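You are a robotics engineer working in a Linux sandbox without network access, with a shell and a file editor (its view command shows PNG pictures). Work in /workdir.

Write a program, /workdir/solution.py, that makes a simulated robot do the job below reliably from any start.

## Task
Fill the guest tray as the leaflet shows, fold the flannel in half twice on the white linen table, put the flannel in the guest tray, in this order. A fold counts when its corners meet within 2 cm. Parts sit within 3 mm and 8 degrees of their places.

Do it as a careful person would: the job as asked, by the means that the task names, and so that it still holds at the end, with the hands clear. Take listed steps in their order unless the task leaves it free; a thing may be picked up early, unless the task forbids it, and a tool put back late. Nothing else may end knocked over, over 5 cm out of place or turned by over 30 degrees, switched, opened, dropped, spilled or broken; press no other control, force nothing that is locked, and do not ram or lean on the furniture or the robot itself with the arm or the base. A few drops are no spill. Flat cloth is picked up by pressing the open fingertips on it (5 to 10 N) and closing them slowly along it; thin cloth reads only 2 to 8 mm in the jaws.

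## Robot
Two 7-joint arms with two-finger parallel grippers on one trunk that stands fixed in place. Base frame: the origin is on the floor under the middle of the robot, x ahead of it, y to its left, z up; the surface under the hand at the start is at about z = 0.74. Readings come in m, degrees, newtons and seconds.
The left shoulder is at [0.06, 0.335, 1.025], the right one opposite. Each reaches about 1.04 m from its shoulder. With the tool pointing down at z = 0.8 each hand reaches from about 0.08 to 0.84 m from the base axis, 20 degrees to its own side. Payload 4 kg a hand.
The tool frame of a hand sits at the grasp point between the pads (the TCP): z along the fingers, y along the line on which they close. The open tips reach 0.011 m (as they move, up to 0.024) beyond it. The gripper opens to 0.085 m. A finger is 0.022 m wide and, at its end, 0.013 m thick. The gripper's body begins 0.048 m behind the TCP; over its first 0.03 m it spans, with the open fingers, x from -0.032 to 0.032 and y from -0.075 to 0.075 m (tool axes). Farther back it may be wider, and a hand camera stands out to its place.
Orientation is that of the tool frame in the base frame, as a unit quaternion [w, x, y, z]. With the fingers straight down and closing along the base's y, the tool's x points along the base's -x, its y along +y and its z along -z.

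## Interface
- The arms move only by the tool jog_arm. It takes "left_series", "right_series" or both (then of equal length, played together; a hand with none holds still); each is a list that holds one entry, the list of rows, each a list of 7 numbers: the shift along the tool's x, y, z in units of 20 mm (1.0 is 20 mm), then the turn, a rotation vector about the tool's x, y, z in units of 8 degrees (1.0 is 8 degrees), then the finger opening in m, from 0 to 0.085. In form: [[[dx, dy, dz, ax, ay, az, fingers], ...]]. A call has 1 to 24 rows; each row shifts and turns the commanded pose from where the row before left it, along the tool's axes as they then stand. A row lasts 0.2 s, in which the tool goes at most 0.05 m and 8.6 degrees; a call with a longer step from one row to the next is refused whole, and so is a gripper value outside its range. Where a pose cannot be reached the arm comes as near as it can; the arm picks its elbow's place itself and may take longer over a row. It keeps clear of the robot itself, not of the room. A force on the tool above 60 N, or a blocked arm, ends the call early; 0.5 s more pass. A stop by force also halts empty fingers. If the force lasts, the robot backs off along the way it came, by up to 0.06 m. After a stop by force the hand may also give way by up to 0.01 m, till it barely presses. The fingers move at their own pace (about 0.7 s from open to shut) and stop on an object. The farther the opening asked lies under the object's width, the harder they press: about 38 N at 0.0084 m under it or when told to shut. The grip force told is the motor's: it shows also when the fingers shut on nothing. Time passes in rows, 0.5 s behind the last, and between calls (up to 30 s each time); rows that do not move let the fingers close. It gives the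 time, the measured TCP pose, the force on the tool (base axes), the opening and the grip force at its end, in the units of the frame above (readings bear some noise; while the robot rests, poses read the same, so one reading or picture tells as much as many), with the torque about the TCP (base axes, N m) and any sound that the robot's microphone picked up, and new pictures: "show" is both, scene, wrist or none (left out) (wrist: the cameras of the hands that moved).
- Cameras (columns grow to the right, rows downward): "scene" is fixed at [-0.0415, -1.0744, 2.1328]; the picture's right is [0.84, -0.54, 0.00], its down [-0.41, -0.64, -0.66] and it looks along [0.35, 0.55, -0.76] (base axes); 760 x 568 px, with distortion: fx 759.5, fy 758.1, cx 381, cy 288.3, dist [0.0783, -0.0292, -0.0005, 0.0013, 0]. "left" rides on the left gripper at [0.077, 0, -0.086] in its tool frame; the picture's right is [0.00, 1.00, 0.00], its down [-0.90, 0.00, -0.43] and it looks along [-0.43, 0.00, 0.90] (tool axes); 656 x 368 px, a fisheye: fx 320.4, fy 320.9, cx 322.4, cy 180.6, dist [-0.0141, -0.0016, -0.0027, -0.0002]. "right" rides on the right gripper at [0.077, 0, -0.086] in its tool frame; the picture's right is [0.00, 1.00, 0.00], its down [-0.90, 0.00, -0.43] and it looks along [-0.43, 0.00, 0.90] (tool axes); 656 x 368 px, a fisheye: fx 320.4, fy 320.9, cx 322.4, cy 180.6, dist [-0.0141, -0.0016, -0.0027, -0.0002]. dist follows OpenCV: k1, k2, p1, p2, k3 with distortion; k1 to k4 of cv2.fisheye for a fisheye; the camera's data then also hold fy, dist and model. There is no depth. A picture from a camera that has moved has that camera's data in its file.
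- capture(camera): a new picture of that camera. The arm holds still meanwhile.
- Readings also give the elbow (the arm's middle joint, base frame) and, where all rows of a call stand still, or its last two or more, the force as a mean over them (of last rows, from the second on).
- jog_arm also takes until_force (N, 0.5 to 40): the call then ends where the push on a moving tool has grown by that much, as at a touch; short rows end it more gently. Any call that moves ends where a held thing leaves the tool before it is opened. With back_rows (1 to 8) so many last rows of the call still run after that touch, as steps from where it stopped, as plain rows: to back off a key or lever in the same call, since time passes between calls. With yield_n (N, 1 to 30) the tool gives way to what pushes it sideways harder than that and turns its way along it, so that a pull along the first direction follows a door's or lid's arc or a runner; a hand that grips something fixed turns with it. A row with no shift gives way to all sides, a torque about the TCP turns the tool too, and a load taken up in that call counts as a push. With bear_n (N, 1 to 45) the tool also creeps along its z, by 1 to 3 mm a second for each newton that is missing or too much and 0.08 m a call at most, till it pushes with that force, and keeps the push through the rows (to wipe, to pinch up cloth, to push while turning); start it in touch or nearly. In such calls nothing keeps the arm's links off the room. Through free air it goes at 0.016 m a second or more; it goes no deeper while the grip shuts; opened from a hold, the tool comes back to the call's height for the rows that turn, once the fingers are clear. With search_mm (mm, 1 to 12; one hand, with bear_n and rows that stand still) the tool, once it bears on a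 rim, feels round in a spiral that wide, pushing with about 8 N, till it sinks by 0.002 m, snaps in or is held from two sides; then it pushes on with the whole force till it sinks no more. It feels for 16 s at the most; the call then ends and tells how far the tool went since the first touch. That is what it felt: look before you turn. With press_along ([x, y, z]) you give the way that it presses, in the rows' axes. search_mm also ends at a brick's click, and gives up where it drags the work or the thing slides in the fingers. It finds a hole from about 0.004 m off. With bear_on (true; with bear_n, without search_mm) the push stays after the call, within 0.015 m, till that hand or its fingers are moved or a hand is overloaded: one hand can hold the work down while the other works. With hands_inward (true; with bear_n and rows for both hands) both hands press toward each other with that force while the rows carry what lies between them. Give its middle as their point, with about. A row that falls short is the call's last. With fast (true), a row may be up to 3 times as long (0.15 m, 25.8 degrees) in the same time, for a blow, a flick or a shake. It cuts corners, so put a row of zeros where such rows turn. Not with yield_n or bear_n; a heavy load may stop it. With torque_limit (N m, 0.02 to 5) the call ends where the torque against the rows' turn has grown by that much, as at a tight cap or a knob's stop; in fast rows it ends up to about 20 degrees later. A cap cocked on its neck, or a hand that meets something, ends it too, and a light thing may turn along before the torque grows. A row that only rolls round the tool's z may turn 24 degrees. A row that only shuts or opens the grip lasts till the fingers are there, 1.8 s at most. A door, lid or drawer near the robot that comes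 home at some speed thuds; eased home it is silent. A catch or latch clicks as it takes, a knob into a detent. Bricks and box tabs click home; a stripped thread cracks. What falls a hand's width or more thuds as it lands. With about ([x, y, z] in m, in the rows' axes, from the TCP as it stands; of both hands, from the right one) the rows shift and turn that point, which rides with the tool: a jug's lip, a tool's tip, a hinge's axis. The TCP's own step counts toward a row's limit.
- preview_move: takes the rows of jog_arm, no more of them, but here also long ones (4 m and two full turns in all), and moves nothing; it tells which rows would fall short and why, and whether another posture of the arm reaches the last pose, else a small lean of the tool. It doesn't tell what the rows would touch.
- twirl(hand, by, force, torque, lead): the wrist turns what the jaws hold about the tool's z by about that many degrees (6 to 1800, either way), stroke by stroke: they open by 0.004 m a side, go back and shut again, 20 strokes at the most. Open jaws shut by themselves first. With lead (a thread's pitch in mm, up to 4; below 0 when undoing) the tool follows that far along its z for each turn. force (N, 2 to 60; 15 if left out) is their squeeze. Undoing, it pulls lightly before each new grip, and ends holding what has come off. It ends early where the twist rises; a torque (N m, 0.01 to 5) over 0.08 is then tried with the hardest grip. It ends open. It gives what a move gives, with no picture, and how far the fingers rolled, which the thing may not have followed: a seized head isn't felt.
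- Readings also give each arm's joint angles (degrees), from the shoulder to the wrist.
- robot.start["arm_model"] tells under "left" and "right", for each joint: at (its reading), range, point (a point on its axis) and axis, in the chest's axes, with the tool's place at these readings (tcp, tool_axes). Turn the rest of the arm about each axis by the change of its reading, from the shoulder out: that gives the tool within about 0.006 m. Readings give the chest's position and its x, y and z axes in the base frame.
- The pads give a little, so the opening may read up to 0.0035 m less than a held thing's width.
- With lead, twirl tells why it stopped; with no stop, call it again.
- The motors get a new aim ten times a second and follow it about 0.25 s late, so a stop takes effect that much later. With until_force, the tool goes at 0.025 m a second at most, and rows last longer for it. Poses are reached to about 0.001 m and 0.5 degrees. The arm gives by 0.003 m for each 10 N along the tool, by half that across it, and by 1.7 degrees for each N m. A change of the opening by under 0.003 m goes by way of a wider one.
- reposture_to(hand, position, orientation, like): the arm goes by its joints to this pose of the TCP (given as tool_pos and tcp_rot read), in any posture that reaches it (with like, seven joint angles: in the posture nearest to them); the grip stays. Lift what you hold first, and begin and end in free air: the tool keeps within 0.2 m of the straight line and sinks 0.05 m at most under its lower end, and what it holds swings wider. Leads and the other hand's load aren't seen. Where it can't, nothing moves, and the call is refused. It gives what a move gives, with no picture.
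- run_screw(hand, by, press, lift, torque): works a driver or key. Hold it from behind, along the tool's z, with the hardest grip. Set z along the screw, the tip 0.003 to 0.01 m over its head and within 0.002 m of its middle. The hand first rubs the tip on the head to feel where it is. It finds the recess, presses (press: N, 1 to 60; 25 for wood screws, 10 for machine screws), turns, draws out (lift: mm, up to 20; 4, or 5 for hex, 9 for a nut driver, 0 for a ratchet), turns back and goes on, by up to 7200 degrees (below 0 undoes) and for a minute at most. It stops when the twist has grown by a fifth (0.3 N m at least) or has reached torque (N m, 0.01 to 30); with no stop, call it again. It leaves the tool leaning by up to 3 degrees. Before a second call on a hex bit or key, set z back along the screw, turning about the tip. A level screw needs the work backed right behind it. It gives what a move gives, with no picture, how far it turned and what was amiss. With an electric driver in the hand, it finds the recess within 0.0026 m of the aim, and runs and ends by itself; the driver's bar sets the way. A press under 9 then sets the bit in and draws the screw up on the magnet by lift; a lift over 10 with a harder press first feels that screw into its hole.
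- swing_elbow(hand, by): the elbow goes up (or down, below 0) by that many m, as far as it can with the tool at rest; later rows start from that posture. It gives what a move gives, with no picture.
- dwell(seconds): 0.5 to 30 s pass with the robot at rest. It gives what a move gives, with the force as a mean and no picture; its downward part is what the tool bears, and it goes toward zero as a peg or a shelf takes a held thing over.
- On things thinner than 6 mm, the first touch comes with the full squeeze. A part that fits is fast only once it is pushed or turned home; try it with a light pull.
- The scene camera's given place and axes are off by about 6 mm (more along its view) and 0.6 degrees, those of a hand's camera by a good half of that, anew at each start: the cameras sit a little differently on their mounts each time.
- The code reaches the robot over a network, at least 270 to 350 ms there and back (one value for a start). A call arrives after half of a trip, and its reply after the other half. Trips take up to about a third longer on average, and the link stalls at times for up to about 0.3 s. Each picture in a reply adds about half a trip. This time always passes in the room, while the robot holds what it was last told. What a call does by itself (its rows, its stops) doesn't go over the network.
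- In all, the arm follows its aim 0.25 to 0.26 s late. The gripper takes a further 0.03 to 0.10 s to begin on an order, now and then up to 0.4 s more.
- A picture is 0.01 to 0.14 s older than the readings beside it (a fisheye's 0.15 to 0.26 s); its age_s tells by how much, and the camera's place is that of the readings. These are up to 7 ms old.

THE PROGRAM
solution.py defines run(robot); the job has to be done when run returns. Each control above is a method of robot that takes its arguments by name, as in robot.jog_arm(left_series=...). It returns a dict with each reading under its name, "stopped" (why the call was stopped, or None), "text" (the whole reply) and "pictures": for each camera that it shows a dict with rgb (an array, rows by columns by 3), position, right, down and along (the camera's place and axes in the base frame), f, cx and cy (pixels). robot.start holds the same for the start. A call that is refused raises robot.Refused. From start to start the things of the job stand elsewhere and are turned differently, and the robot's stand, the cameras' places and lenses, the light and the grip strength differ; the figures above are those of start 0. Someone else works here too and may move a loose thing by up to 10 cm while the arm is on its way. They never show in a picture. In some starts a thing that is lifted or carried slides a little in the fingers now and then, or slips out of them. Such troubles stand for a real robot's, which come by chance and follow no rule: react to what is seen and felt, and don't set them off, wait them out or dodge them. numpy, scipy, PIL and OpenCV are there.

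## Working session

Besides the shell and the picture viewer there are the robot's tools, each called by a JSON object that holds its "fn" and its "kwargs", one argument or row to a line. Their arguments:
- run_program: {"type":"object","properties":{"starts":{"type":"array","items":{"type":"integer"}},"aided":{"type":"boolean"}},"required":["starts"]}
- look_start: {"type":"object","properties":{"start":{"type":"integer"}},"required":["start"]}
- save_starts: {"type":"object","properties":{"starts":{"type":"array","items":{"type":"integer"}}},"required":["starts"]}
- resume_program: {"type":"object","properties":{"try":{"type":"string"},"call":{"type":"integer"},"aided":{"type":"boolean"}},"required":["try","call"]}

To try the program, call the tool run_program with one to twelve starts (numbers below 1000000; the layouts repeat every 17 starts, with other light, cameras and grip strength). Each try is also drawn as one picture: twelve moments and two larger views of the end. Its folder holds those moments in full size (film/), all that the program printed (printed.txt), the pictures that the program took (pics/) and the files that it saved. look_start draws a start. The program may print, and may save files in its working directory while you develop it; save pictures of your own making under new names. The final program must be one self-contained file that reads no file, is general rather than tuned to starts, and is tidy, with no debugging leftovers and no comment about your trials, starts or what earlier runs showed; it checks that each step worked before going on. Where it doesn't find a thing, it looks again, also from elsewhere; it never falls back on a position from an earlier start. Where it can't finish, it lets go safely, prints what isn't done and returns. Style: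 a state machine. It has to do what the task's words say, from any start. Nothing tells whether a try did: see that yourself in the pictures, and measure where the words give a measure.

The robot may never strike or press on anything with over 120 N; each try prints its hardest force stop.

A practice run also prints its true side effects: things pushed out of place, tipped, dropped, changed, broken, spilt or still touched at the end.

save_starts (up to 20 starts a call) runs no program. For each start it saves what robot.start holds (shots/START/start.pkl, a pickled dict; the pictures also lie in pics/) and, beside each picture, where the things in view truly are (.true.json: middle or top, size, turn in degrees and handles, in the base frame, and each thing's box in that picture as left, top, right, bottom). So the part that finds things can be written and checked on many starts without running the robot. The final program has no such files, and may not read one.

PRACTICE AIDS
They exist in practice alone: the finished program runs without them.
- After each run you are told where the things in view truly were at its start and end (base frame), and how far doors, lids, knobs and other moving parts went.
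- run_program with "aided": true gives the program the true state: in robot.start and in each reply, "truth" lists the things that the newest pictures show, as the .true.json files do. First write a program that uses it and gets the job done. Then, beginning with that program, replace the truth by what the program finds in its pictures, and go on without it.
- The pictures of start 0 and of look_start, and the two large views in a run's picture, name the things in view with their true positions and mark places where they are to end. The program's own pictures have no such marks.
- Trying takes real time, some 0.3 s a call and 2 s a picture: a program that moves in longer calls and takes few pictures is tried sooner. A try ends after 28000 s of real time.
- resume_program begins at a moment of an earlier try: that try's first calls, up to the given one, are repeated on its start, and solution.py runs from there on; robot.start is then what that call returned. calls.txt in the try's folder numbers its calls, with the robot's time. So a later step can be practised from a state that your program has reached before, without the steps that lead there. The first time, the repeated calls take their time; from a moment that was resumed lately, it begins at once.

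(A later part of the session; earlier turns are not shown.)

```bash
cd /workdir; cat dev/p3_view.py dev/p4_fit.py
```

```text
# ---------------------------------------------------------------------------
# Pictures
# ---------------------------------------------------------------------------

# Hue, its spread, the least saturation and the greatest brightness.
COLOURS = {"wood": (61, 6.5, 0.3, 2.0), "yellow": (76, 8.5, 0.42, 2.0), "orange": (53.5, 6.5, 0.4, 2.0),
           "brown": (45, 10, 0.16, 0.55), "pink": (26, 16, 0.12, 2.0), "green": (156, 22, 0.14, 2.0),
           "teal": (-151, 14, 0.3, 2.0), "blue": (-115, 16, 0.2, 2.0)}


def gaze(target, facing, distance, slant=0.0):
    """The tool pose whose camera looks at `target`; `slant` swings the look towards `facing`."""
    R = pointing(facing, np.degrees(np.arcsin(-CAMERA_AXIS[0])) + slant)
    return Pose(np.asarray(target) - R @ (distance * CAMERA_AXIS + CAMERA), R)


class Camera:
    """What is learnt about one hand camera: how it sits on its mount, and its colour cast."""

    def __init__(self):
        self.mount = np.zeros(6)
        self.white = None


def nudge(step):
    """The small motion given by a shift and a rotation vector."""
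    return Pose(step[:3], Rotation.from_rotvec(step[3:]).as_matrix())


class Sheet:
    """A raster on the table: rows run along x, columns along y."""

    def __init__(self, low, high, cell):
        self.low, self.cell = np.array(low[:2]), cell
        self.xy = np.stack(np.meshgrid(*(np.arange(a, b, cell) for a, b in zip(low[:2], high[:2])), indexing="ij"), -1)

    def points(self, height):
        return np.dstack([self.xy, np.full(self.xy.shape[:2], TABLE + height)])

    def lay(self, views, image_of, height):
        """The views' images as they fall on the plane at `height`, averaged, and where any is seen."""
        total, count = np.zeros((2, *self.xy.shape[:2]), np.float32)
        for view in views:
            pixels = view.project(self.points(height))
            seen = view.sees(pixels)
            total += seen * view.sample(image_of(view).astype(np.float32), pixels)
            count += seen
        return total / np.maximum(count, 1), count > 0

    def stencil(self, prism, yaw, reach):
        """The distance from the prism's side for the cells around a middle one."""
        ticks = np.arange(-int(reach / self.cell), int(reach / self.cell) + 1) * self.cell
        cells = np.stack(np.meshgrid(ticks, ticks, [-1.0], indexing="ij"), -1)[:, :, 0]
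        return distance_to(prism._replace(wall=0.0), cells @ rot("z", yaw))


class View:
    """One picture of a hand camera."""

    def __init__(self, picture, camera, tool, opening):
        self.rgb, self.camera, self.tool = np.asarray(picture["rgb"]), camera, tool
        # The place that comes with the picture is offset against the tool's reading, which the hand goes by.
        self.given = Pose(tool(CAMERA), np.array([picture[k] for k in ("right", "down", "along")]).T)
        self.focal = np.array([picture["f"], picture["fy"]])
        self.centre = np.array([picture["cx"], picture["cy"]])
        self.warp = np.r_[np.asarray(picture["dist"])[::-1], 1.0]
        self.opening = opening
        self.clear = self.clear_of_hand()
        self.tones = self.balanced()

    @property
    def pose(self):
        return self.given * nudge(self.camera.mount)

    def project(self, points, mount=None):
        pose = self.pose if mount is None else self.given * nudge(mount)
        local = pose.inverse()(points)
        radius = np.hypot(local[..., 0], local[..., 1]) + 1e-12
        angle = np.arctan2(radius, local[..., 2])
        bent = angle * np.polyval(self.warp, np.minimum(angle, 1.3) ** 2)
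        return local[..., :2] * (bent / radius)[..., None] * self.focal + self.centre

    def silhouette(self, clouds, grow=0):
        """The pixels covered by convex clouds of points."""
        mask = np.zeros(self.rgb.shape[:2], np.uint8)
        for cloud in clouds:
            cv2.fillConvexPoly(mask, cv2.convexHull(np.round(self.project(cloud)).astype(np.int32)), 1)
        return cv2.dilate(mask, np.ones((2 * grow + 1,) * 2, np.uint8)) > 0

    def clear_of_hand(self):
        """The pixels that show the room rather than the hand or the lens's rim."""
        y, tip = self.opening / 2, tip_reach(self.opening)
        clouds = [self.tool(list(product(*box))) for box in hand_boxes(self.opening)[:6]]
        clouds.append(self.tool(list(product((-0.02, 0.02), (-0.035, 0.035), (-0.052, -0.07)))))
        for side in (-1, 1):
            link = [(x, side * at, z) for x in (-0.019, 0.019) for at, z in
                    ((y, tip - 0.044), (y + 0.014, tip - 0.044), (0.006, -0.077), (0.02, -0.077))]
            clouds.append(self.tool(link))
        rows, columns = np.indices(self.rgb.shape[:2])
        inside = np.hypot(columns - self.centre[0], rows - self.centre[1]) < 315
        inside[:3] = inside[-3:] = False
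        return inside & ~self.silhouette(clouds, 4 if self.camera.mount.any() else 14)

    def balanced(self):
        """Brightness, red against green and yellow against blue, with the table's white as (1, 0, 0)."""
        smooth = cv2.GaussianBlur(self.rgb.astype(np.float32), (0, 0), 0.7)
        if self.camera.white is None:
            pixels = self.project(Sheet((0.45, -0.5), (0.78, 0.6), 0.01).points(0.0))
            colours = self.sample(smooth, pixels[self.sees(pixels)])
            white = np.median(colours[colours[:, 2] >= np.percentile(colours[:, 2], 70)], axis=0)
            self.camera.white = white / white.mean()
        red, green, blue = cv2.split(smooth / self.camera.white)
        level = max(10.0, np.percentile(np.maximum(red, green)[self.clear], 75))
        return np.dstack([(red + green + blue) / 3, red - green, (red + green) / 2 - blue]) / np.float32(level)

    @cached_property
    def colours(self):
        """Hue, saturation and brightness of each pixel."""
        light, reddish, yellowish = cv2.split(cv2.GaussianBlur(self.tones, (0, 0), 1.0))
        return np.degrees(np.arctan2(yellowish, reddish)), np.hypot(reddish, yellowish) / (light + 0.04), light

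    def coloured(self, name):
        """The pixels that have the named colour."""
        hue, saturation, light = self.colours
        if name == "white":
            return (saturation < 0.15) & (light > 0.3)
        middle, spread, least, brightest = COLOURS[name]
        return (np.abs(wrap(hue - middle)) < spread) & (saturation > least) & (light < brightest)

    def sample(self, image, pixels):
        flat = pixels.reshape(-1, 2).astype(np.float32)
        padded = np.resize(flat, (-(-len(flat) // 1024), 1024, 2))
        values = cv2.remap(image, padded[..., 0], padded[..., 1], cv2.INTER_LINEAR)
        return values.reshape(-1, *image.shape[2:])[:len(flat)].reshape(pixels.shape[:-1] + image.shape[2:])

    def sees(self, pixels, mask=None):
        return self.sample((self.clear if mask is None else mask).astype(np.uint8), pixels) > 0


# ---------------------------------------------------------------------------
# Fitting shapes to pictures
# ---------------------------------------------------------------------------

TONE_WEIGHTS = np.array([0.5, 3.0, 2.0])
FAINTEST_EDGE = 0.025
# How far a shape is expected to be off: shift along and turn about its x, y and z (radians).
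SLIDING = np.array([0.02, 0.02, 0, 0, 0, 0])
TURNING = np.array([0.02, 0.02, 0, 0, 0, 0.3])
RISING = np.array([0, 0, 0.01, 0, 0, 0])
TIPPING = np.array([0, 0, 0.01, 0.3, 0.3, 0])
MOUNT_PLAY = np.array([0.005, 0.005, 0.005, 0.01, 0.01, 0.01])

# `share` of the `count` points of the shape's edges that are in view lie on edges of the pictures.
Match = namedtuple("Match", "pose share count")


def contour(view, edge, pose):
    """Points along an edge as the view sees it, and the same a little farther along."""
    line = edge.points
    if edge.solid:
        rays = unit(view.pose.inverse()(pose(line)))
        ahead = unit(rays.mean(0))
        across = unit(np.cross(ahead, (0.1, 1.0, 0.0)))
        flat = rays @ np.array([across, np.cross(ahead, across)]).T / np.maximum(rays @ ahead, 0.02)[:, None]
        line = line[cv2.convexHull(flat.astype(np.float32), returnPoints=False)[:, 0]]
    line = np.vstack([line, line[:1]])
    along = np.r_[0, np.cumsum(np.linalg.norm(np.diff(view.project(pose(line)), axis=0), axis=1))]
    at = np.linspace(0, along[-1], max(12, int(along[-1] / 3)), endpoint=False)
    return [np.array([np.interp((at + ahead) % along[-1], along, c) for c in line.T]).T for ahead in (0, -2, 2)]


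def edge_points(view, edges, pose, hidden, reach):
    """Looks for a shape's edges within `reach` pixels of where they should be.

    Gives the shape's points that are in view, their normals in the picture, the places
    found for them, and whether an edge was found there.
    """
    found = []
    for index, edge in enumerate(edges):
        if not edge.solid and pose.inverse()(view.pose.p)[2] < edge.points[0, 2] + 0.04:
            continue
        points, before, after = contour(view, edge, pose)
        pixels = view.project(pose(points))
        normals = unit(view.project(pose(after)) - view.project(pose(before)))[:, ::-1] * [1, -1]
        normals *= np.sign(np.sum(normals * (pixels - pixels.mean(0))))
        free = view.clear & ~view.silhouette([pose(e.points) for e in edges[index + 1:] if e.solid]) & ~hidden
        keep = view.sees(pixels + 2 * normals, free) & view.sees(pixels - 2 * normals, free)
        if not keep.any():
            continue
        points, pixels, normals = points[keep], pixels[keep], normals[keep]
        steps = np.arange(-reach - 1.5, reach + 1.6, 0.5)
        probes = pixels[:, None] + steps[:, None] * normals[:, None]
        profile = view.sample(view.tones, probes)
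        slope = profile[:, :-4] - profile[:, 4:]
        strength = np.linalg.norm(slope * TONE_WEIGHTS, axis=-1) if edge.contrast is None else slope @ edge.contrast
        strength, steps = strength * view.sees(probes, free)[:, 2:-2], steps[2:-2]
        best = 1 + np.argmax((strength * np.exp(-0.5 * (steps / reach) ** 2))[:, 1:-1], axis=1)
        low, peak, high = (strength[np.arange(len(best)), best + k] for k in (-1, 0, 1))
        offset = steps[best] + 0.5 * np.clip(0.5 * (high - low) / np.maximum(2 * peak - low - high, 1e-6), -1, 1)
        found.append((points, normals, pixels + offset[:, None] * normals,
                      (peak > FAINTEST_EDGE) & (peak > 0.97 * np.maximum(low, high))))
    return [np.concatenate(column) for column in zip(*found)]


def fit(views, edges, pose, play, reaches=(10, 6, 4, 2.5, 2), others=(), frame=None, calibrate=False):
    """Moves a shape till its edges lie on those in the pictures.

    `play` counts along the axes of `frame`, else the shape's own.  `others` are clouds
    that may hide it.  With `calibrate` the cameras' mounts are fitted as well.
    """
    frame = frame or pose
    inner = frame.inverse() * pose
    cameras = list({view.camera: None for view in views}) if calibrate else []
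    scale = np.concatenate([play] + [MOUNT_PLAY] * len(cameras))
    free = np.flatnonzero(scale)
    state = np.concatenate([np.zeros(6)] + [camera.mount for camera in cameras])
    hidden = [view.silhouette(others, 3) for view in views]

    def misses(state):
        moved = frame * nudge(state[:6]) * inner
        mounts = dict(zip(cameras, state[6:].reshape(-1, 6)))
        return np.concatenate([np.sum((view.project(moved(points), mounts.get(view.camera)) - aims) * normals, axis=1)
                               for view, (points, normals, aims, _) in sightings])

    for reach in reaches:
        sightings = [(view, edge_points(view, edges, pose, mask, reach)) for view, mask in zip(views, hidden)]
        sightings = [(view, found) for view, found in sightings if found]
        if not sightings:
            return Match(pose, 0.0, 0)
        valid = np.concatenate([found[3] for _, found in sightings])
        miss = misses(state)
        slopes = np.array([misses(state + 1e-3 * scale * (np.arange(len(state)) == i)) - miss for i in free]).T * 1e3
        step = np.zeros(len(free))
        for _ in range(4):
            weights = valid / (1 + ((miss + slopes @ step) / max(0.5, reach / 4)) ** 2)
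            step = -np.linalg.solve(slopes.T * weights @ slopes + np.eye(len(free)),
                                    slopes.T * weights @ miss + state[free] / scale[free])
        state[free] += step * scale[free]
        pose = frame * nudge(state[:6]) * inner
        for camera, mount in zip(cameras, state[6:].reshape(-1, 6)):
            camera.mount = mount.copy()
    return Match(pose, float(np.mean(valid & (np.abs(misses(state)) < 1.3))), len(valid))


# ---------------------------------------------------------------------------
# Finding the table's edge, the tray and the parts
# ---------------------------------------------------------------------------

WORKSPACE = ((0.28, -0.78), (1.06, 0.8))


def peaks(sheet, evidence, kernels, count):
    """The poses at which a kernel (given for each yaw) fits the evidence best, with their scores."""
    scores = np.array([cv2.filter2D(evidence, -1, kernel.astype(np.float32), borderType=cv2.BORDER_CONSTANT)
                       for kernel in kernels.values()])
    best, found = scores.max(0), []
    for _ in range(count):
        cell = np.unravel_index(np.argmax(best), best.shape)
        found.append((upright(sheet.xy[cell], list(kernels)[np.argmax(scores[:, cell[0], cell[1]])]), best[cell]))
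        best = np.where(np.linalg.norm(sheet.xy - sheet.xy[cell], axis=-1) < 0.03, -np.inf, best)
    return found


def balance(positive, negative):
    return positive / positive.sum() - negative / negative.sum()


def spot_tray(views):
    """Where the tray seems to be, both ways round."""
    sheet = Sheet(*WORKSPACE, 0.005)
    wood, _ = sheet.lay(views, lambda view: view.coloured("wood"), 0.02)
    stencils = {yaw: sheet.stencil(TRAY_PRISMS[0][1], yaw, 0.23) for yaw in range(-90, 90, 3)}
    (pose, score), = peaks(sheet, wood, {yaw: balance((d < 0) & (d > -0.04), (d > 0) & (d < 0.02))
                                         for yaw, d in stencils.items()}, 1)
    return [pose, pose * Pose(R=rot("z", 180))] if score > 0.35 else []


def spot_part(views, part, rest, height, region, others):
    """Poses within the region in which the part may rest at `height`, turned by `rest` about its x."""
    sheet, turn = Sheet(*region, 0.002), rot("x", rest)
    half = np.ptp(part.bodies[0] @ turn.T, axis=0) / 2
    prism = Prism(*half[:2], 0.004 if rest % 180 else part.prisms[0].corner, 0.0)
    stencils = {yaw: sheet.stencil(prism, yaw, 0.07) for yaw in (range(-90, 90, 10) if part.oblong or rest % 180 else [0])}
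    level = part.resting((0, 0), turn, height)(part.middle)[2] - TABLE
    if not part.white:
        kernels = {yaw: balance(d < 0, (d > 0.012) & (d < 0.025)) for yaw, d in stencils.items()}
    elif rest:
        kernels = {yaw: balance(np.abs(d + 0.004) < 0.003, np.abs(d - 0.005) < 0.003) for yaw, d in stencils.items()}
    else:
        level += half[2]
        kernels = {yaw: balance(np.abs(d + 0.002) < 0.002, np.abs(np.abs(d + 0.002) - 0.008) < 0.003)
                   for yaw, d in stencils.items()}

    def traces(view):
        image = white_ridges(view, 41 if rest else 11) if part.white else view.coloured(part.colours[0])
        return image * ~view.silhouette(others, 3)

    spots = peaks(sheet, sheet.lay(views, traces, level)[0], kernels, 6 if part.white else 3)
    return [part.resting(spot.p, spot.R @ rot("z", flip) @ turn, height) for spot, score in spots
            if score > 0.1 for flip in ((0, 180) if rest % 180 else (0,))]


def white_ridges(view, width):
    """How clearly each pixel lies on something white that is less than `width` pixels wide."""
    light = view.tones[..., 0]
    lines = cv2.morphologyEx(light, cv2.MORPH_TOPHAT, cv2.getStructuringElement(cv2.MORPH_ELLIPSE, (width, width)))
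    return np.clip(lines / (0.12 * light + 0.01), 0, 1) * (view.colours[1] < 0.12) * (light > 0.55)


def colour_share(views, part, pose, others):
    """How much of the part's place in the pictures has its colour: the least share for any of its bodies."""
    bodies, shares = [pose(cloud) for cloud in part.bodies], []
    for index, colour in enumerate(part.colours):
        places = [view.silhouette([bodies[index]]) & view.clear & ~view.silhouette(bodies[index + 1:] + list(others))
                  for view in views]
        good = sum(np.sum(place & view.coloured(colour)) for view, place in zip(views, places))
        shares.append(good / max(1, np.sum(places)))
    return min(shares)


def confirm(views, part, pose, others=(), play=0.0):
    """Fits the part near `pose`, at the same height and lean unless `play` frees them; None if it isn't there."""
    play = play + (TURNING if part.oblong or pose.lean > 1 else SLIDING)
    reaches = (14, 10, 7, 4, 2.5, 2) if play[2] else (10, 6, 4, 2.5, 2)
    match = fit(views, part.edges_at(pose), pose, play, reaches, others, Pose(pose(part.middle)))
    colour = colour_share(views, part, match.pose, others)
    convincing = match.count >= 20 and colour > 0.12 and match.share > (0.55 if part.white else 0.6 - 0.45 * colour)
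    return match if convincing else None


def find_table_edge(views):
    """The x of the table's near edge."""
    sheet = Sheet((0.26, -0.5), (0.52, 0.6), 0.001)
    places = []
    for view in views:
        light, seen = sheet.lay([view], lambda view: view.tones[..., 0], 0.0)
        rise = (light[4:] - light[:-4]) * cv2.erode(seen.astype(np.uint8), np.ones((9, 9), np.uint8))[2:-2]
        places += list(sheet.xy[2 + np.argmax(rise, axis=0), 0, 0][rise.max(0) > 0.15])
    return float(np.median(places)) if len(places) > 100 else None
```

```bash
cd /workdir; cat dev/p5_cloth.py dev/p6_scene.py dev/p7_motion.py
```

```text
# ---------------------------------------------------------------------------
# Seeing the flannel
# ---------------------------------------------------------------------------

FLANNEL, LAYER = 0.267, 0.0033
# The outline after each number of folds: its near, right, far and left side, their play, and how ragged it may be.
OUTLINES = [((0.263, 0.263, 0.263, 0.263), 0.011, 0.012), ((0.266, 0.13, 0.269, 0.13), (0.014, 0.009, 0.014, 0.009), 0.012),
            ((0.139, 0.138, 0.148, 0.138), 0.016, 0.017)]
HEM_INSET = 0.018             # the fingers take a hem this far from its corners


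def flannel_outline(views, region, others, height):
    """The flannel's outline on the plane at `height`, anticlockwise; None if it isn't seen.

    `others` are clouds that are not part of it and may hide it.
    """
    sheet = Sheet(*region, 0.0015)
    least, hits = np.full(sheet.xy.shape[:2], np.inf), False
    for view in views:
        pixels = view.project(sheet.points(height))
        seen = view.sees(pixels, view.clear & (view.coloured("yellow") | ~view.silhouette(others, 2)))
        tones = view.sample(view.tones, pixels)
        least = np.where(seen, np.minimum(least, tones[..., 2] / (tones[..., 0] + 0.1)), least)
        hits = hits | seen & view.sees(pixels, view.coloured("yellow"))
    least[np.isinf(least)] = 0
    if np.sum(hits) * sheet.cell ** 2 < 0.004:
        return None
    mask = (least > 0.55 * np.median(least[hits])).astype(np.uint8)
    _, labels = cv2.connectedComponents(cv2.morphologyEx(mask, cv2.MORPH_OPEN, np.ones((3, 3), np.uint8)))
    patch = labels == np.argmax(np.bincount(labels[hits], labels[hits] > 0))
    cells = max(cv2.findContours(patch.astype(np.uint8), cv2.RETR_EXTERNAL, cv2.CHAIN_APPROX_NONE)[0], key=len)[:, 0]
    line = sheet.xy[cells[:, 1], cells[:, 0]]
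    return line if cv2.contourArea(line.astype(np.float32), oriented=True) > 0 else line[::-1]


def leftward(vector):
    """The unit vector a quarter turn to the left of a vector in the plane."""
    return unit(vector[..., ::-1] * [-1, 1])


def nearest_hem(outline):
    """The corners (right and left) at the ends of the stretch that looks most like a hem facing the robot."""
    back, ahead = (unit(np.roll(outline, shift, axis=0) - outline) for shift in (18, -18))
    angles = np.degrees(np.arccos(np.sum(back * ahead, axis=1)))
    hull = cv2.convexHull(outline.astype(np.float32), returnPoints=False)[:, 0]
    corners = [i for i in hull if angles[i] <= min(angles[j] for j in hull
                                                   if np.linalg.norm(outline[i] - outline[j]) < 0.03)]

    def price(right, left):
        chord = outline[right] - outline[left]
        stretch = np.roll(outline, -left, axis=0)[:(right - left) % len(outline) + 1]
        bulge = np.abs((stretch - outline[left]) @ leftward(chord)).max()
        return ((max(angles[right], 90) + max(angles[left], 90)) / 40 + bulge / 0.02
                + abs(np.linalg.norm(chord) - FLANNEL) / 0.04 + (azimuth(leftward(chord)) / 50) ** 2)

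    right, left = min(permutations(corners, 2), key=lambda pair: price(*pair))
    return {"right": outline[right], "left": outline[left]}


def hem_spot(outline, corner, along, inward):
    """The point of a hem next to its corner at which a fingertip just inside of it is well on the flannel."""
    local = (outline - corner) @ np.array([along, inward]).T
    for inset in np.arange(HEM_INSET, 0.05, 0.002):
        offsets = local[np.abs(local[:, 0] - inset) < 0.004, 1]
        spot = corner + inset * along + np.median(offsets[offsets < offsets.min() + 0.008]) * inward
        pad = spot - PAD_HALF * along + (HEM.bite + 0.006) * inward
        if cv2.pointPolygonTest(outline.astype(np.float32), tuple(pad), True) > 0.004:
            break
    return spot


def within(outline, point, margin):
    """The place nearest to `point` that lies `margin` inside the outline, or as deep in it as any."""
    places = Sheet(outline.min(0), outline.max(0), 0.005).xy.reshape(-1, 2)
    depths = np.array([cv2.pointPolygonTest(outline.astype(np.float32), tuple(place), True) for place in places])
    places = places[depths >= min(margin, depths.max())]
    return places[np.argmin(np.linalg.norm(places - point, axis=1))]


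class Quad:
    """The four straight sides that fit an outline: near, right, far and left, as the robot sees them."""

    def __init__(self, outline):
        corners = cv2.boxPoints(cv2.minAreaRect(outline.astype(np.float32))).astype(float)
        corners = corners[np.argsort([azimuth(corner - corners.mean(0)) for corner in corners])]
        corners = np.roll(corners, -np.argmin((corners + np.roll(corners, -1, axis=0))[:, 0]), axis=0)
        for _ in range(3):
            normals = leftward(np.roll(corners, -1, axis=0) - corners)
            side_of = np.argmin(np.abs(np.einsum("nsk,sk->ns", outline[:, None] - corners, normals)), axis=1)
            lines = [cv2.fitLine(np.vstack([outline[side_of == s], corners[s], corners[(s + 1) % 4]]).astype(np.float32)
                                 * 1000, cv2.DIST_HUBER, 0, 0.01, 0.01)[:, 0] for s in range(4)]
            lines = [np.cross([x / 1000, y / 1000, 1], [dx, dy, 0]) for dx, dy, x, y in lines]
            meetings = np.cross(np.roll(lines, 1, axis=0), lines)
            corners = meetings[:, :2] / meetings[:, 2:]
        self.corners = corners          # near left, near right, far right, far left
        self.centre = corners.mean(0)
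        self.sides = np.linalg.norm(np.roll(corners, -1, axis=0) - corners, axis=1)
        self.yaw = azimuth(corners[2] + corners[3] - corners[0] - corners[1])
        self.raggedness = max(abs(cv2.pointPolygonTest(corners.astype(np.float32), tuple(point), True))
                              for point in outline)

    def shows(self, folds):
        """Whether this is the outline of the flannel lying flat with so many neat folds."""
        sides, play, raggedness = OUTLINES[folds]
        return bool(np.all(np.abs(self.sides - sides) < play) and self.raggedness < raggedness)


# ---------------------------------------------------------------------------
# What is known of the table
# ---------------------------------------------------------------------------

class Setback(Exception):
    """A step did not turn out as it should."""


class Scene:
    """The places of the table's edge, the tray, the parts and the flannel, kept up to date from views."""

    def __init__(self):
        self.edge = None
        self.tray = None
        self.flannel = None
        self.steps = leaflet_steps()
        self.parts = {part.name: part for step in self.steps for part in step}
        self.seated = set()

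    def seats(self, part):
        """The poses in which a part is in its place; the lid and the soap go by what holds them."""
        seat = self.tray * Pose(part.seat, rot("z", 90))
        holder = self.holder(part)
        if holder:
            seat = seat.shifted((holder.pose.p - self.tray(holder.seat)) * [1, 1, 0] * (0.5 if part.drop else 1))
        return [seat, seat * Pose(R=rot("z", 180))] if part.oblong else [seat]

    def holder(self, part):
        return next((other for other in self.parts.values() if other.name in self.seated
                     and other.seat[:2] == part.seat[:2] and other.seat[2] < part.seat[2]), None)

    def over_tray(self, point, margin=0.0):
        return bool(np.all(np.abs(self.tray.inverse()(point)[:2]) < TRAY_HALF + margin))

    def in_compartment(self, places):
        """Whether all the places lie within the walls of the flannel's compartment."""
        local = self.tray.inverse()([on_table(xy) for xy in places]) - COMPARTMENT
        return bool(np.all(np.abs(local[:, :2]) < WALL))

    def clouds(self):
        """The bodies of the parts whose places are known."""
        return [part.pose(cloud) for part in self.parts.values() if part.pose for cloud in part.bodies]

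    def before(self, views, part, pose):
        """The bodies of the other parts that may hide a part at `pose` in the views."""
        def nearer(other):
            return any(np.linalg.norm(other.pose(other.middle) - view.pose.p) < np.linalg.norm(pose(part.middle) - view.pose.p)
                       for view in views)

        return [other.pose(cloud) for other in self.parts.values() if other.pose and other is not part and nearer(other)
                for cloud in other.bodies]

    def clutter(self, moving=None):
        clutter = Clutter(self.edge)
        for offset, prism in TRAY_PRISMS:
            clutter.add(self.tray * Pose(offset), [prism], 0.002 if prism.wall else 0.008)
        for part in self.parts.values():
            if part.pose and part is not moving:
                clutter.add(part.pose, part.prisms, 0.008 if moving and part is self.holder(moving) else 0.0)
        return clutter

    def move_tray(self, pose):
        """Notes a new pose of the tray; what is in it has gone along."""
        for part in self.parts.values():
            if self.tray and part.pose and self.over_tray(part.pose.p):
                part.pose = pose * self.tray.inverse() * part.pose
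        self.tray = pose

    def find_tray(self, views):
        guesses = spot_tray(views)
        if self.seated and guesses:
            guesses = [min(guesses, key=self.tray.angle_to)]
        matches = [fit(views, TRAY_EDGES, guess, TURNING, (14, 8, 4)) for guess in guesses]
        if not matches:
            raise Setback("the tray is not in sight")
        self.move_tray(max(matches, key=lambda match: match.share).pose)

    def check_tray(self, views, others=()):
        """Fits the tray anew; the others are what may hide it besides the parts."""
        match = fit(views, TRAY_EDGES, self.tray, TURNING, (8, 4, 2.5, 2), self.clouds() + list(others))
        if match.share < 0.55 and match.count > 30:
            raise Setback("the tray is not where it was")
        if match.count > 120:
            self.move_tray(match.pose)

    def check_part(self, views, part):
        """Fits a part anew near its known place and tells whether it is there."""
        match = confirm(views, part, part.pose, self.before(views, part, part.pose))
        part.pose = match.pose if match else part.pose
        return match is not None

    def region(self):
        """The corners of the part of the table that things may get to."""
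        return np.array([(self.edge, WORKSPACE[0][1]), (self.edge + 0.66, self.tray.p[1] + 0.4)])

    def find_standing(self, views, part):
        """Looks for a part that stands on the table, and notes its pose if there is no doubt about it."""
        part.pose = None
        spots = spot_part(views, part, 0, 0.0, self.region(), self.clouds() + [self.tray(TRAY_BODY)])
        matches = [confirm(views, part, spot, self.before(views, part, spot)) for spot in spots if not self.over_tray(spot.p)]
        best = max(filter(None, matches), key=lambda match: match.share, default=None)
        self.matches = matches
        part.pose = best.pose if best and best.share > 0.6 else None

    def sightings(self, views, part, region):
        """The poses, of any kind, in which the part shows in the region: the likeliest first, and one for each place."""
        part.pose, options = None, []
        tray = self.tray(TRAY_BODY)[:, :2]
        on_tray = np.array([np.maximum(region[0], tray.min(0)), np.minimum(region[1], tray.max(0))])
        supports = {0.0: region}
        if np.all(on_tray[1] > on_tray[0]):
            supports.update(dict.fromkeys((TRAY_FLOOR, TRAY_DECK, part.seat[2]), on_tray))
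        for rest, height in product(part.rests, supports):
            others = (self.clouds() if part.white else []) + ([] if height else [self.tray(TRAY_BODY)])
            for spot in spot_part(views, part, rest, height, supports[height], others):
                for play, bonus in ((0.0, 0.08), (RISING, 0.04), (TIPPING, 0.0)):
                    match = confirm(views, part, spot, self.before(views, part, spot), play)
                    if match:
                        options.append((match.share + bonus + 0.08 * (match.pose.lean < 45), match.pose))
        poses = []
        self.options = sorted(options, key=first_of, reverse=True)
        for _, pose in sorted(options, key=first_of, reverse=True):
            if all(np.linalg.norm(pose(part.middle) - other(part.middle)) > 0.05 for other in poses):
                poses.append(pose)
        return poses

    def find_flannel(self, views, height=LAYER):
        """Notes the flannel's outline on the table and tells whether it is seen."""
        region = ((self.edge + 0.01, WORKSPACE[0][1]), (self.edge + 0.5, WORKSPACE[1][1]))
        outline = flannel_outline(views, region, self.clouds() + [self.tray(TRAY_BODY)], height)
        self.flannel = self.flannel if outline is None else outline
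        return outline is not None


# ---------------------------------------------------------------------------
# Moving
# ---------------------------------------------------------------------------

PARK = {hand: Pose((0.42, 0.5 * side, 1.02), pointing(0)) for hand, side in SIDE.items()}


class Arms:
    """The robot's controls, in terms of poses."""

    def __init__(self, robot):
        self.robot, self.reply = robot, robot.start
        self.cameras = {hand: Camera() for hand in SIDE}
        self.opening = {hand: min(WIDE, self.gap(hand)) for hand in SIDE}

    def tool(self, hand):
        w, x, y, z = self.reply[f"{hand}_tcp_rot"]
        return Pose(self.reply[f"{hand}_tool_pos"], Rotation.from_quat([x, y, z, w]).as_matrix())

    def gap(self, hand):
        return self.reply[f"{hand}_finger_gap"]

    def joints(self, hand):
        return self.reply[f"{hand}_joint angles"]

    def view(self, hand):
        return View(self.reply["pictures"][hand], self.cameras[hand], self.tool(hand), self.gap(hand))

    def wrench(self, hand):
        return np.array([self.reply[f"{hand}_contact_force"], self.reply[f"{hand}_wrist_torque"]])

    def call(self, control, **arguments):
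        self.reply = getattr(self.robot, control)(**arguments)

    def follow(self, ways, step=0.04, still=0, look=False, **options):
        """Moves the hands together through their waypoints and tells whether they got to the end.

        A waypoint is a pose, or a pose and the opening to have on the way to it.
        """
        poses = {hand: self.tool(hand) for hand in ways}
        rows = {hand: [] for hand in ways}
        for points in zip(*ways.values()):
            legs = {}
            for hand, point in zip(ways, points):
                goal, opening = point if isinstance(point, tuple) else (point, self.opening[hand])
                legs[hand] = (goal.p - poses[hand].p, Rotation.from_matrix(poses[hand].R.T @ goal.R).as_rotvec())
                self.opening[hand] = opening
            count = max(1, *(int(np.ceil(max(np.linalg.norm(shift) / step, np.linalg.norm(turn) / np.radians(8))))
                             for shift, turn in legs.values()))
            for (hand, (shift, turn)), _ in product(legs.items(), range(count)):
                local = np.r_[poses[hand].R.T @ shift, turn] / count
                poses[hand] = poses[hand] * nudge(local)
                rows[hand].append(([*(local[:3] / 0.02), *(np.degrees(local[3:]) / 8), self.opening[hand]], poses[hand]))
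        for hand in ways:
            rows[hand] += [([0] * 6 + [self.opening[hand]], poses[hand])] * max(still, 3 * look)
        total = len(rows[hand])
        calls = np.array_split(np.arange(total), -(-total // 24))
        for call in calls:
            series = {f"{hand}_series": [[[float(v) for v in rows[hand][i][0]] for i in call]] for hand in ways}
            if look and call is calls[-1]:
                series["show"] = "wrist"
            aims = {hand: rows[hand][call[-1]][1] for hand in ways}
            self.call("jog_arm", **series, **options)
            astray = any(np.linalg.norm(self.tool(hand).p - aim.p) > 0.012 or self.tool(hand).angle_to(aim) > 4
                         for hand, aim in aims.items())
            if self.reply["stopped"] or (astray and "bear_n" not in options):
                return False
        return True

    def move(self, ways, **options):
        if not self.follow(ways, **options):
            raise Setback(self.reply["stopped"] or "an arm fell short")

    def touch(self, hand, goal, force=3.0, step=0.01):
        """Moves slowly towards `goal` and tells whether something was met on the way."""
        return not self.follow({hand: [goal]}, step=step, until_force=force)

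    def grip(self, hand, opening, still=2, look=False):
        self.follow({hand: [(self.tool(hand), opening)]}, still=still, look=look)

    def bear(self, hand, force, way):
        """Lowers the hand, by `way` or so, till it bears down with `force`."""
        tool = self.tool(hand)
        self.move({hand: [tool]}, still=3 + int(way / 0.003), bear_n=force, press_along=(-tool.R[2]).tolist())

    def way_to(self, hand, goal, floor=0.0):
        """Waypoints to `goal` that keep the TCP at the height `floor` or above on the way."""
        start = self.tool(hand)
        high = [pose.raised(max(0.0, floor - pose.p[2])) for pose in (start, goal)]
        q = self.joints(hand)
        way = sweep(hand, *high, wrist_roll=q[6] + q[4] * np.cos(np.radians(q[5])))
        return high[:1] * bool(floor > start.p[2]) + way + [goal] * bool(floor > goal.p[2])

    def travel(self, goals, floor=CRUISE + 0.035, opening=None, look=False):
        """Takes the hands to their goals through free air, mending an arm's posture if need be."""
        ways = {hand: self.way_to(hand, goal, floor) for hand, goal in goals.items()}
        length = max(map(len, ways.values()))
        ways = {hand: [(pose, self.opening[hand] if opening is None else opening)
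                       for pose in way + way[-1:] * (length - len(way))] for hand, way in ways.items()}
        arrived = self.follow(ways, look=look)
        if self.reply["stopped"]:
            raise Setback(self.reply["stopped"])
        if any([self.mend_posture(hand, goal, floor, arrived) for hand, goal in goals.items()]) or not arrived:
            self.follow({hand: [goal] for hand, goal in goals.items()}, still=2)
            self.move({hand: [goal] for hand, goal in goals.items()}, look=look)

    def poised(self, hand):
        """Whether the elbow is up and no joint is wound near to its end."""
        return bool(np.all(np.abs(self.joints(hand)) < (110, 180, 65, 180, 125, 180, 165)))

    def mend_posture(self, hand, goal, floor, arrived):
        """Raises a drooping elbow and unwinds a twisted arm; tells whether the arm was moved."""
        if arrived and self.poised(hand):
            return False
        self.call("swing_elbow", hand=hand, by=0.4)
        self.grip(hand, self.opening[hand], still=3)
        if self.poised(hand) and (arrived or self.follow({hand: self.way_to(hand, goal, floor)})):
            return True
        high = goal.raised(max(0.0, floor + 0.05 - goal.p[2]))
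        self.follow({hand: [self.tool(hand).raised(max(0.0, floor + 0.05 - self.tool(hand).p[2]))]})
        x, y, z, w = Rotation.from_matrix(high.R).as_quat()
        try:
            self.call("reposture_to", hand=hand, position=high.p.tolist(), orientation=[w, x, y, z],
                      like=posture(hand, high)[0].tolist())
        except self.robot.Refused as refusal:
            raise Setback(f"the {hand} arm cannot get there ({refusal})")
        return True
```

```bash
cd /workdir; cat dev/p9_flannel.py
```

```text
# Ways for one hand with the flannel: the fingertips' distance from where the way is counted, their height
# and the opening.  They count from the strip's end that stays, and from the middle of the tray's compartment.
ONTO_END = ((-0.205, 0.032, 0), (-0.188, 0.061, 0), (-0.16, 0.08, 0), (-0.133, 0.086, 0),
            (-0.104, 0.082, 0), (-0.074, 0.064, 0), (-0.056, 0.041, 0), (-0.048, 0.022, 0))
OFF_END = ((-0.048, 0.022, 0.024), (-0.048, 0.022, 0.024), (-0.041, 0.022, 0.036), (0.027, 0.028, 0.036), (0.027, 0.072, 0.036))
OVER_WALL = ((-0.19, 0.026, 0), (-0.17, 0.042, 0), (-0.14, 0.054, 0), (-0.08, 0.054, 0))
INTO_TRAY = ((-0.04, 0.046, 0), (0.0, 0.039, 0), (0.046, 0.034, 0),
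             (0.046, 0.034, 0.035), (0.056, 0.034, 0.05), (0.072, 0.05, 0.06), (0.072, 0.11, 0.06))
RUN_UP = 0.162                # the crease lies this far from the compartment's middle when it is taken up
HANGING = 0.36                # from this height of the fingertips the flannel hangs free
CAUGHT = 0.0012               # shut fingers that stand wider than this have flannel between them
# The second fold shifts the strip's layers against each other.  To share that out, the first fold lays its hem
# SHEAR away from the tray and OVERLAP beyond the other hem, and the second lays its end SKEW nearer to the robot.
SHEAR, OVERLAP, SKEW = 0.013, 0.001, 0.002


class Folding(Looking):
    """The steps that spread the flannel, fold it and put it into the tray."""

    quad, folds, spreads, holders, hanging = None, 0, 0, (), False

    def look_across(self, target):
        """A view from each side of the target, as far as the hands get there."""
        goals = {}
        for hand, side in SIDE.items():
            options = {(turn, slant): gaze(target - 0.03 * heading((turn - 90) * side), (turn - 90) * side, 0.4, slant)
                       for turn in (0, 15, 30, 45) for slant in (20, 30, 40, 50)}
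            best = options[min(options, key=lambda key: strain(hand, options[key]) + sum(key) / 40)]
            goals[hand] = best if np.isfinite(strain(hand, best)) else PARK[hand]
        return self.look_from(goals)

    def see_flannel(self):
        """Looks at the flannel, again if it lay off the middle of the pictures, and all over if it is gone."""
        scene, height = self.scene, LAYER * (2 if self.folds else 1)
        for _ in range(4):
            if scene.flannel is not None:
                target = on_table(scene.flannel.mean(0))
                views = self.look_down(target, 0.28) if self.folds == 2 else self.look_across(target)
                if scene.find_flannel(views, height + TRAY_FLOOR * scene.over_tray(target)):
                    if np.linalg.norm(scene.flannel.mean(0) - target[:2]) < (0.025 if self.folds == 2 else 0.05):
                        return
                    continue
            if not any(scene.find_flannel(self.overlook(outlooks), height) for outlooks in OVERVIEW):
                break
        raise Setback("the flannel is not in sight")

    def assess(self):
        """Picks the step that the flannel's shape and place call for."""
        self.see_flannel()
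        self.quad = Quad(self.scene.flannel)
        if self.quad.shows(0):
            self.folds = 0
            return State.FOLD_ONCE
        if not self.quad.shows(self.folds):
            return State.UNFOLD if self.folds else State.SPREAD
        if self.folds == 1:
            return State.FOLD_AGAIN
        if self.scene.in_compartment(self.scene.flannel):
            return State.INSPECT
        return State.STOW if self.lined_up() else State.SLIDE

    # Taking and carrying a hem -----------------------------------------------

    def press_on(self, hand, first):
        """Lowers the fingertips onto the flannel, as in the pose `first`, and tells by how much they stand over that."""
        self.arms.touch(hand, first.raised(TABLE - 0.02 - first((0, 0, tip_reach(0.0)))[2]), 2.5)
        return self.arms.tool(hand).p[2] - first.p[2]

    def rub(self, hand, way, force, **options):
        """Goes along a way with the fingertips pressed on the flannel."""
        height, tool = self.press_on(hand, way[0][0]), self.arms.tool(hand)
        self.arms.move({hand: [(tool, way[0][1])] + [(pose.raised(height), opening) for pose, opening in way]},
                       bear_n=force, press_along=(-tool.R[2]).tolist(), **options)

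    def approach(self, ways):
        """Brings the hands over the starts of their ways."""
        for idle in SIDE.keys() - ways.keys():
            self.park(idle)
        opening = max(way[0][1] for way in ways.values())
        self.arms.travel({hand: way[0][0].raised(0.07) for hand, way in ways.items()}, opening=opening)
        self.arms.move({hand: [way[0][0].raised(0.04)] for hand, way in ways.items()})

    def pinch(self, ways, force):
        """Presses each hand's open fingertips on the flannel and closes them slowly along its way."""
        self.approach(ways)
        self.holders = tuple(ways)
        for hand, way in ways.items():
            self.rub(hand, way, force, still=3)
            if self.arms.gap(hand) < CAUGHT:
                raise Setback("the fingers did not catch the flannel")

    def plan_hem(self, corners, pinch):
        """The price, the hands' ways and the azimuth into the flannel for taking a hem by its corners."""
        across, clutter = unit(corners["left"] - corners["right"]), self.scene.clutter()
        ahead = -leftward(across)
        spots = {hand: hem_spot(self.scene.flannel, corner, -SIDE[hand] * across, ahead) for hand, corner in corners.items()}
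        width, price, ways = np.linalg.norm(spots["left"] - spots["right"]), 0.0, {}
        for hand, spot in spots.items():
            stance = hem_stance(hand, spot + (pinch.bite - pinch.opening / 2) * ahead, 0.0, azimuth(ahead), width, clutter, [0])
            ways[hand] = pinching(pinch, spot, azimuth(ahead), -90 * SIDE[hand], stance.tilt)
            price += stance.price
        return price, ways, azimuth(ahead)

    def fingertips(self, hand):
        return self.arms.tool(hand)((0, 0, tip_reach(0.0)))

    def held_hem(self):
        """The middle and the width of what is held."""
        first, last = (self.fingertips(self.holders[index])[:2] for index in (0, -1))
        return (first + last) / 2, np.linalg.norm(first - last)

    def carry_hem(self, way, width, inward=0.0, **options):
        """Moves the held hem along waypoints: its middle, its height and perhaps the opening."""
        clutter, across = self.scene.clutter(), heading(inward + 90)[:2] * width / 2
        self.arms.move({hand: [(hem_stance(hand, middle + SIDE[hand] * across, height, inward, width or np.inf, clutter).tool,
                                *(opening or [0.0])) for middle, height, *opening in way]
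                        for hand in self.holders}, **options)

    def drop_hem(self, middle, width, inward=0.0):
        """Opens the fingers a little and lets them go on, so that the hem rolls out flat."""
        ahead = heading(inward)[:2]
        self.carry_hem([(middle, 0.016, 0.016)], width, inward, still=1)
        self.carry_hem([(middle + on * ahead, height, 0.03) for on, height in ((0.007, 0.016), (0.045, 0.022), (0.045, 0.066))],
                       width, inward, step=0.01)

    def let_go(self):
        """Opens the hands that are at the flannel; if it hangs from them, it is first brought back onto the table."""
        arms = self.arms
        self.holders = tuple(hand for hand in self.holders if arms.gap(hand) > CAUGHT and not arms.opening[hand])
        for hand in set(SIDE) - set(self.holders):
            self.withdraw(hand)
        if self.hanging and self.holders:
            try:
                self.draw_over_edge()
            except Setback:
                shift = on_table((self.scene.edge + 0.3, 0), 0.1) - self.fingertips(self.holders[0])
                arms.follow({hand: [arms.tool(hand).shifted(shift * [1, 0, 1])] for hand in self.holders})
        for hand in self.holders:
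            self.withdraw(hand)
        self.holders, self.hanging = (), False

    # Spreading ---------------------------------------------------------------

    def work_site(self):
        """The y at which to spread the flannel: beside the tray, where the hands get to most easily."""
        scene, clutter, width = self.scene, self.scene.clutter(), FLANNEL - 2 * HEM_INSET
        tray = scene.tray(TRAY_BODY)
        beside = tray[tray[:, 0] < scene.edge + 0.38, 1]

        def price(y):
            start = np.array([scene.edge + 0.25, y - np.sign(y) * FLANNEL / 2])
            return (sum(hem_stance(hand, (scene.edge + x, y + side * width / 2), 0.015, 0, width, clutter).price
                        for hand, side in SIDE.items() for x in (0.05, 0.2, 0.34))
                    + 2 * self.plan_fold(start, start + [0, np.sign(y) * FLANNEL])[0])

        return min((limit + side * (FLANNEL / 2 + gap) for limit, side in ((beside.max(), 1), (beside.min(), -1))
                    for gap in (0.05, 0.07, 0.09, 0.11)), key=price)

    def lift_hem(self, inward):
        middle, width = self.held_hem()
        self.folds = 0
        self.carry_hem([(middle, 0.03), (middle - [0.02, 0], 0.1)], width, inward, step=0.02)
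        self.hanging = True

    def draw_over_edge(self):
        """Hangs the flannel in front of the table, stretches its hem if both hands hold it, and draws it over the edge."""
        arms, edge = self.arms, self.scene.edge
        middle, width = self.held_hem()
        high, low = np.array([edge + 0.03, middle[1]]), np.array([edge - 0.035, self.work_site()])
        self.scene.flannel = np.array([low + [0.2, 0]])
        rising = max(0.22, self.fingertips(self.holders[0])[2] - TABLE)
        self.carry_hem([((middle + high) / 2, rising), (high, HANGING), (low + [0.03, 0], HANGING), (low, 0.3)], width, step=0.03)
        if width:
            wide = FLANNEL - 2 * HEM_INSET + 0.006
            arms.follow({hand: [arms.tool(hand).shifted((0, side * (wide - width) / 2, 0))] for hand, side in SIDE.items()},
                        step=0.003, until_force=2)
            if min(map(arms.gap, SIDE)) < CAUGHT:
                raise Setback("the hem has left the fingers")
            width = self.held_hem()[1] - 0.006
        end = low + [0.335 if width else 0.39, 0]
        self.carry_hem([(low, 0.065), (low + [0.055, 0], 0.034), (low + [0.2, 0], 0.024), (end, 0.016)], width, step=0.025)
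        self.hanging = False
        self.drop_hem(end, width)

    def spread(self):
        """Lays the flannel out flat, by the side that looks most like a hem."""
        doubled = self.spreads and cv2.contourArea(self.scene.flannel.astype(np.float32)) < 0.75 * FLANNEL ** 2
        pinch = PLEAT if doubled else HEM
        price, ways, inward = self.plan_hem(nearest_hem(self.scene.flannel), pinch)
        if not np.isfinite(price):
            return State.UNFOLD
        self.pinch(ways, pinch.force)
        self.lift_hem(inward)
        self.draw_over_edge()
        self.spreads += 1
        return State.ASSESS

    def unfold(self):
        """Takes the top layer near its far corner with one hand, so that the flannel falls open, and lays it out."""
        far = sorted(self.quad.corners[2:], key=lambda corner: -abs(corner[1] - self.scene.tray.p[1]))
        pinch = PLEATS[self.setbacks[State.UNFOLD] % len(PLEATS)]
        spot = within(self.scene.flannel, far[0] + 0.04 * unit(far[1] - far[0]), 0.015 + pinch.opening / 2 + FINGER)
        stances = {hand: hem_stance(hand, spot, 0.0, 0, np.inf, self.scene.clutter(), [0]) for hand in SIDE}
        hand = min(SIDE, key=lambda hand: stances[hand].price + stances[hand].tilt / 10)
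        edge = spot - [pinch.bite - pinch.opening / 2, 0]
        self.pinch({hand: pinching(pinch, edge, 0, -90 * SIDE[hand], stances[hand].tilt)}, pinch.force)
        self.lift_hem(0)
        self.draw_over_edge()
        self.spreads = 1
        return State.ASSESS

    # Folding -----------------------------------------------------------------

    def fold_once(self):
        """Lays the near hem onto the far one."""
        near_left, near_right, far_right, far_left = self.quad.corners
        price, ways, _ = self.plan_hem({"left": near_left, "right": near_right}, HEM)
        if not np.isfinite(price) or abs(self.quad.centre[1] - self.work_site()) > 0.06 or abs(self.quad.yaw) > 15:
            return State.SPREAD
        self.pinch(ways, HEM.force)
        ahead = leftward(far_right - far_left)
        outward = leftward(ahead) * np.sign(self.quad.centre[1] - self.scene.tray.p[1])
        near, far = (near_left + near_right) / 2, (far_left + far_right) / 2 + SHEAR * outward + OVERLAP * ahead
        width, inward = self.held_hem()[1], azimuth(ahead)
        self.carry_hem([(near + share * (far - near), height) for share, height in
                        ((0.114, 0.034), (0.26, 0.074), (0.49, 0.089), (0.74, 0.074), (0.88, 0.039))], width, inward, step=0.02)
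        self.carry_hem([(far, 0.016)], width, inward, step=0.01)
        self.folds = 1
        self.drop_hem(far, width, inward)
        return State.ASSESS

    def strip_ends(self):
        """The middles of the outline's side next to the tray and of the opposite one."""
        corners = self.quad.corners
        return sorted((corners[[0, 3]].mean(0), corners[[1, 2]].mean(0)), key=lambda end: abs(end[1] - self.scene.tray.p[1]))

    def plan_fold(self, start, end):
        """The price, hand and ways for laying the strip's end at `start` onto that at `end`."""
        clutter, towards, options = self.scene.clutter(), azimuth(end - start), []
        for hand, tilt in product(SIDE, (0, 15)):
            ways = [pinching(END, start, towards, away(towards), tilt)]
            ways += [drawing(way, end - [SKEW, 0], towards, away(towards), tilt) for way in (ONTO_END, OFF_END)]
            options.append((tilt / 15 + way_price(hand, ways[0], clutter) + way_price(hand, ways[2], clutter), hand, ways))
        return min(options, key=first_of)

    def fold_again(self):
        """Lays the strip's end that is next to the tray onto its other end."""
        start, end = self.strip_ends()
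        _, hand, (pinch, over, off) = self.plan_fold(start, end)
        self.pinch({hand: pinch}, END.force)
        self.arms.move({hand: over}, step=0.02)
        self.scene.flannel, self.folds = np.array([end + (start - end) / 4]), 2
        self.arms.move({hand: off}, step=0.01)
        return State.ASSESS

    # Putting it into the tray ------------------------------------------------

    def across_tray(self):
        """The azimuth that leads from the flannel's side square into the tray."""
        return self.scene.tray.yaw - 90 * np.sign(self.scene.tray.inverse()(on_table(self.quad.centre))[1])

    def lined_up(self):
        """Whether the folded flannel lies so that a straight tow takes it into the compartment."""
        crease, ends = self.strip_ends()
        way = self.scene.tray(COMPARTMENT)[:2] - crease
        return (abs(np.linalg.norm(way) - RUN_UP) < 0.012 and abs(wrap(azimuth(way) - azimuth(crease - ends))) < 7
                and abs(wrap(azimuth(way) - self.across_tray())) < 20)

    def plan_stow(self, crease, towards):
        """The price, hand and ways for taking the flannel by its crease, which faces `towards`, and towing it in."""
        middle, clutter, options = self.scene.tray(COMPARTMENT)[:2], self.scene.clutter(), []
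        entry = azimuth(middle - crease)
        for hand, tilt in product(SIDE, (0, 10)):
            pinch = pinching(BACK, crease, towards + 180, away(towards + 180), tilt)
            over = [(pose.raised(FLANNEL / 4 * heading(tilt)[1]), 0.0) for pose, _ in drawing(OVER_WALL, middle, entry, away(entry), tilt, 0)]
            price = (tilt / 10 + SIDE[hand] * heading(entry)[1] / 4 + way_price(hand, pinch, clutter)
                     + max(strain(hand, pose) for pose, _ in over))
            for lean in (0, -10, -20, -30):
                into = drawing(INTO_TRAY, middle, entry, away(entry), tilt, lean)
                options.append((price - lean / 20 + way_price(hand, into, clutter), hand, (pinch, over, into)))
        return min(options, key=first_of)

    def berth(self):
        """Where the folded flannel's middle is to be slid, and the azimuth that its crease is to face."""
        scene, (crease, ends) = self.scene, self.strip_ends()
        middle, length = scene.tray(COMPARTMENT)[:2], np.linalg.norm(crease - ends)
        if scene.in_compartment([self.quad.centre]):
            return middle, azimuth(crease - ends) + wrap(scene.tray.yaw - azimuth(crease - ends), 90)

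        def place(turn):
            return middle - (RUN_UP + length / 2) * heading(self.across_tray() + turn)[:2], self.across_tray() + turn

        def price(turn):
            centre, towards = place(turn)
            return (abs(turn) / 5 + max(0.0, scene.edge + 0.115 - centre[0]) / 0.005
                    + self.plan_stow(centre + length / 2 * heading(towards)[:2], towards)[0])

        return place(min(range(-15, 16, 5), key=price))

    def slide(self):
        """Presses on the folded flannel and slides it in front of the compartment or, once in there, to its middle."""
        self.see_tray()
        (crease, ends), clutter, goal = self.strip_ends(), self.scene.clutter(), self.berth()
        ways = {(hand, tilt): [(leaning(xy, 0.0, towards, 0, away(goal[1]), tilt), 0.06)
                               for xy, towards in ((self.quad.centre, azimuth(crease - ends)), goal)]
                for hand, tilt in product(SIDE, (0, 10, 20))}
        hand, tilt = min(ways, key=lambda key: key[1] / 10 + way_price(key[0], ways[key], clutter))
        self.approach({hand: ways[hand, tilt]})
        self.rub(hand, ways[hand, tilt], 4, step=0.01, still=2)
        self.scene.flannel = np.array([goal[0]])
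        self.arms.move({hand: [self.arms.tool(hand).raised(0.06)]})
        return State.ASSESS

    def stow(self):
        """Takes the folded flannel by its crease and tows it over the tray's wall into the compartment."""
        arms, (crease, ends) = self.arms, self.strip_ends()
        _, hand, (pinch, over, into) = self.plan_stow(crease, azimuth(crease - ends))
        self.pinch({hand: pinch}, BACK.force)
        if not arms.follow({hand: over}, step=0.012, until_force=2):
            arms.move({hand: [arms.tool(hand).raised(0.025), over[-1][0].raised(0.025)]}, step=0.012)
        self.scene.flannel = np.array([self.scene.tray(COMPARTMENT)[:2]])
        arms.move({hand: into}, step=0.012)
        return State.ASSESS

    def inspect(self):
        for hand in SIDE:
            self.park(hand)
        return State.DONE


class Job(Filling, Folding):
    """The state machine: each state is a method that gives the next state or raises a Setback."""

    def __init__(self, robot):
        super().__init__(robot)
        self.setbacks = Counter()

    def run(self, state=State.SURVEY):
        while state is not State.DONE:
            try:
                state = getattr(self, state.name.lower())()
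            except Setback as setback:
                state = self.recover(state, setback)

    def recover(self, state, setback):
        print(f"{state.name}: {setback}")
        self.setbacks[state] += 1
        if state is State.PLACE and self.holding():
            self.put_back()
        self.let_go()
        if self.setbacks[state] > 4:
            return State.DONE
        if state in (State.PICK, State.PLACE, State.CHOOSE, State.SEARCH):
            return State.SEARCH
        return State.SURVEY if state is State.SURVEY else State.ASSESS


def run(robot):
    Job(robot).run()
```

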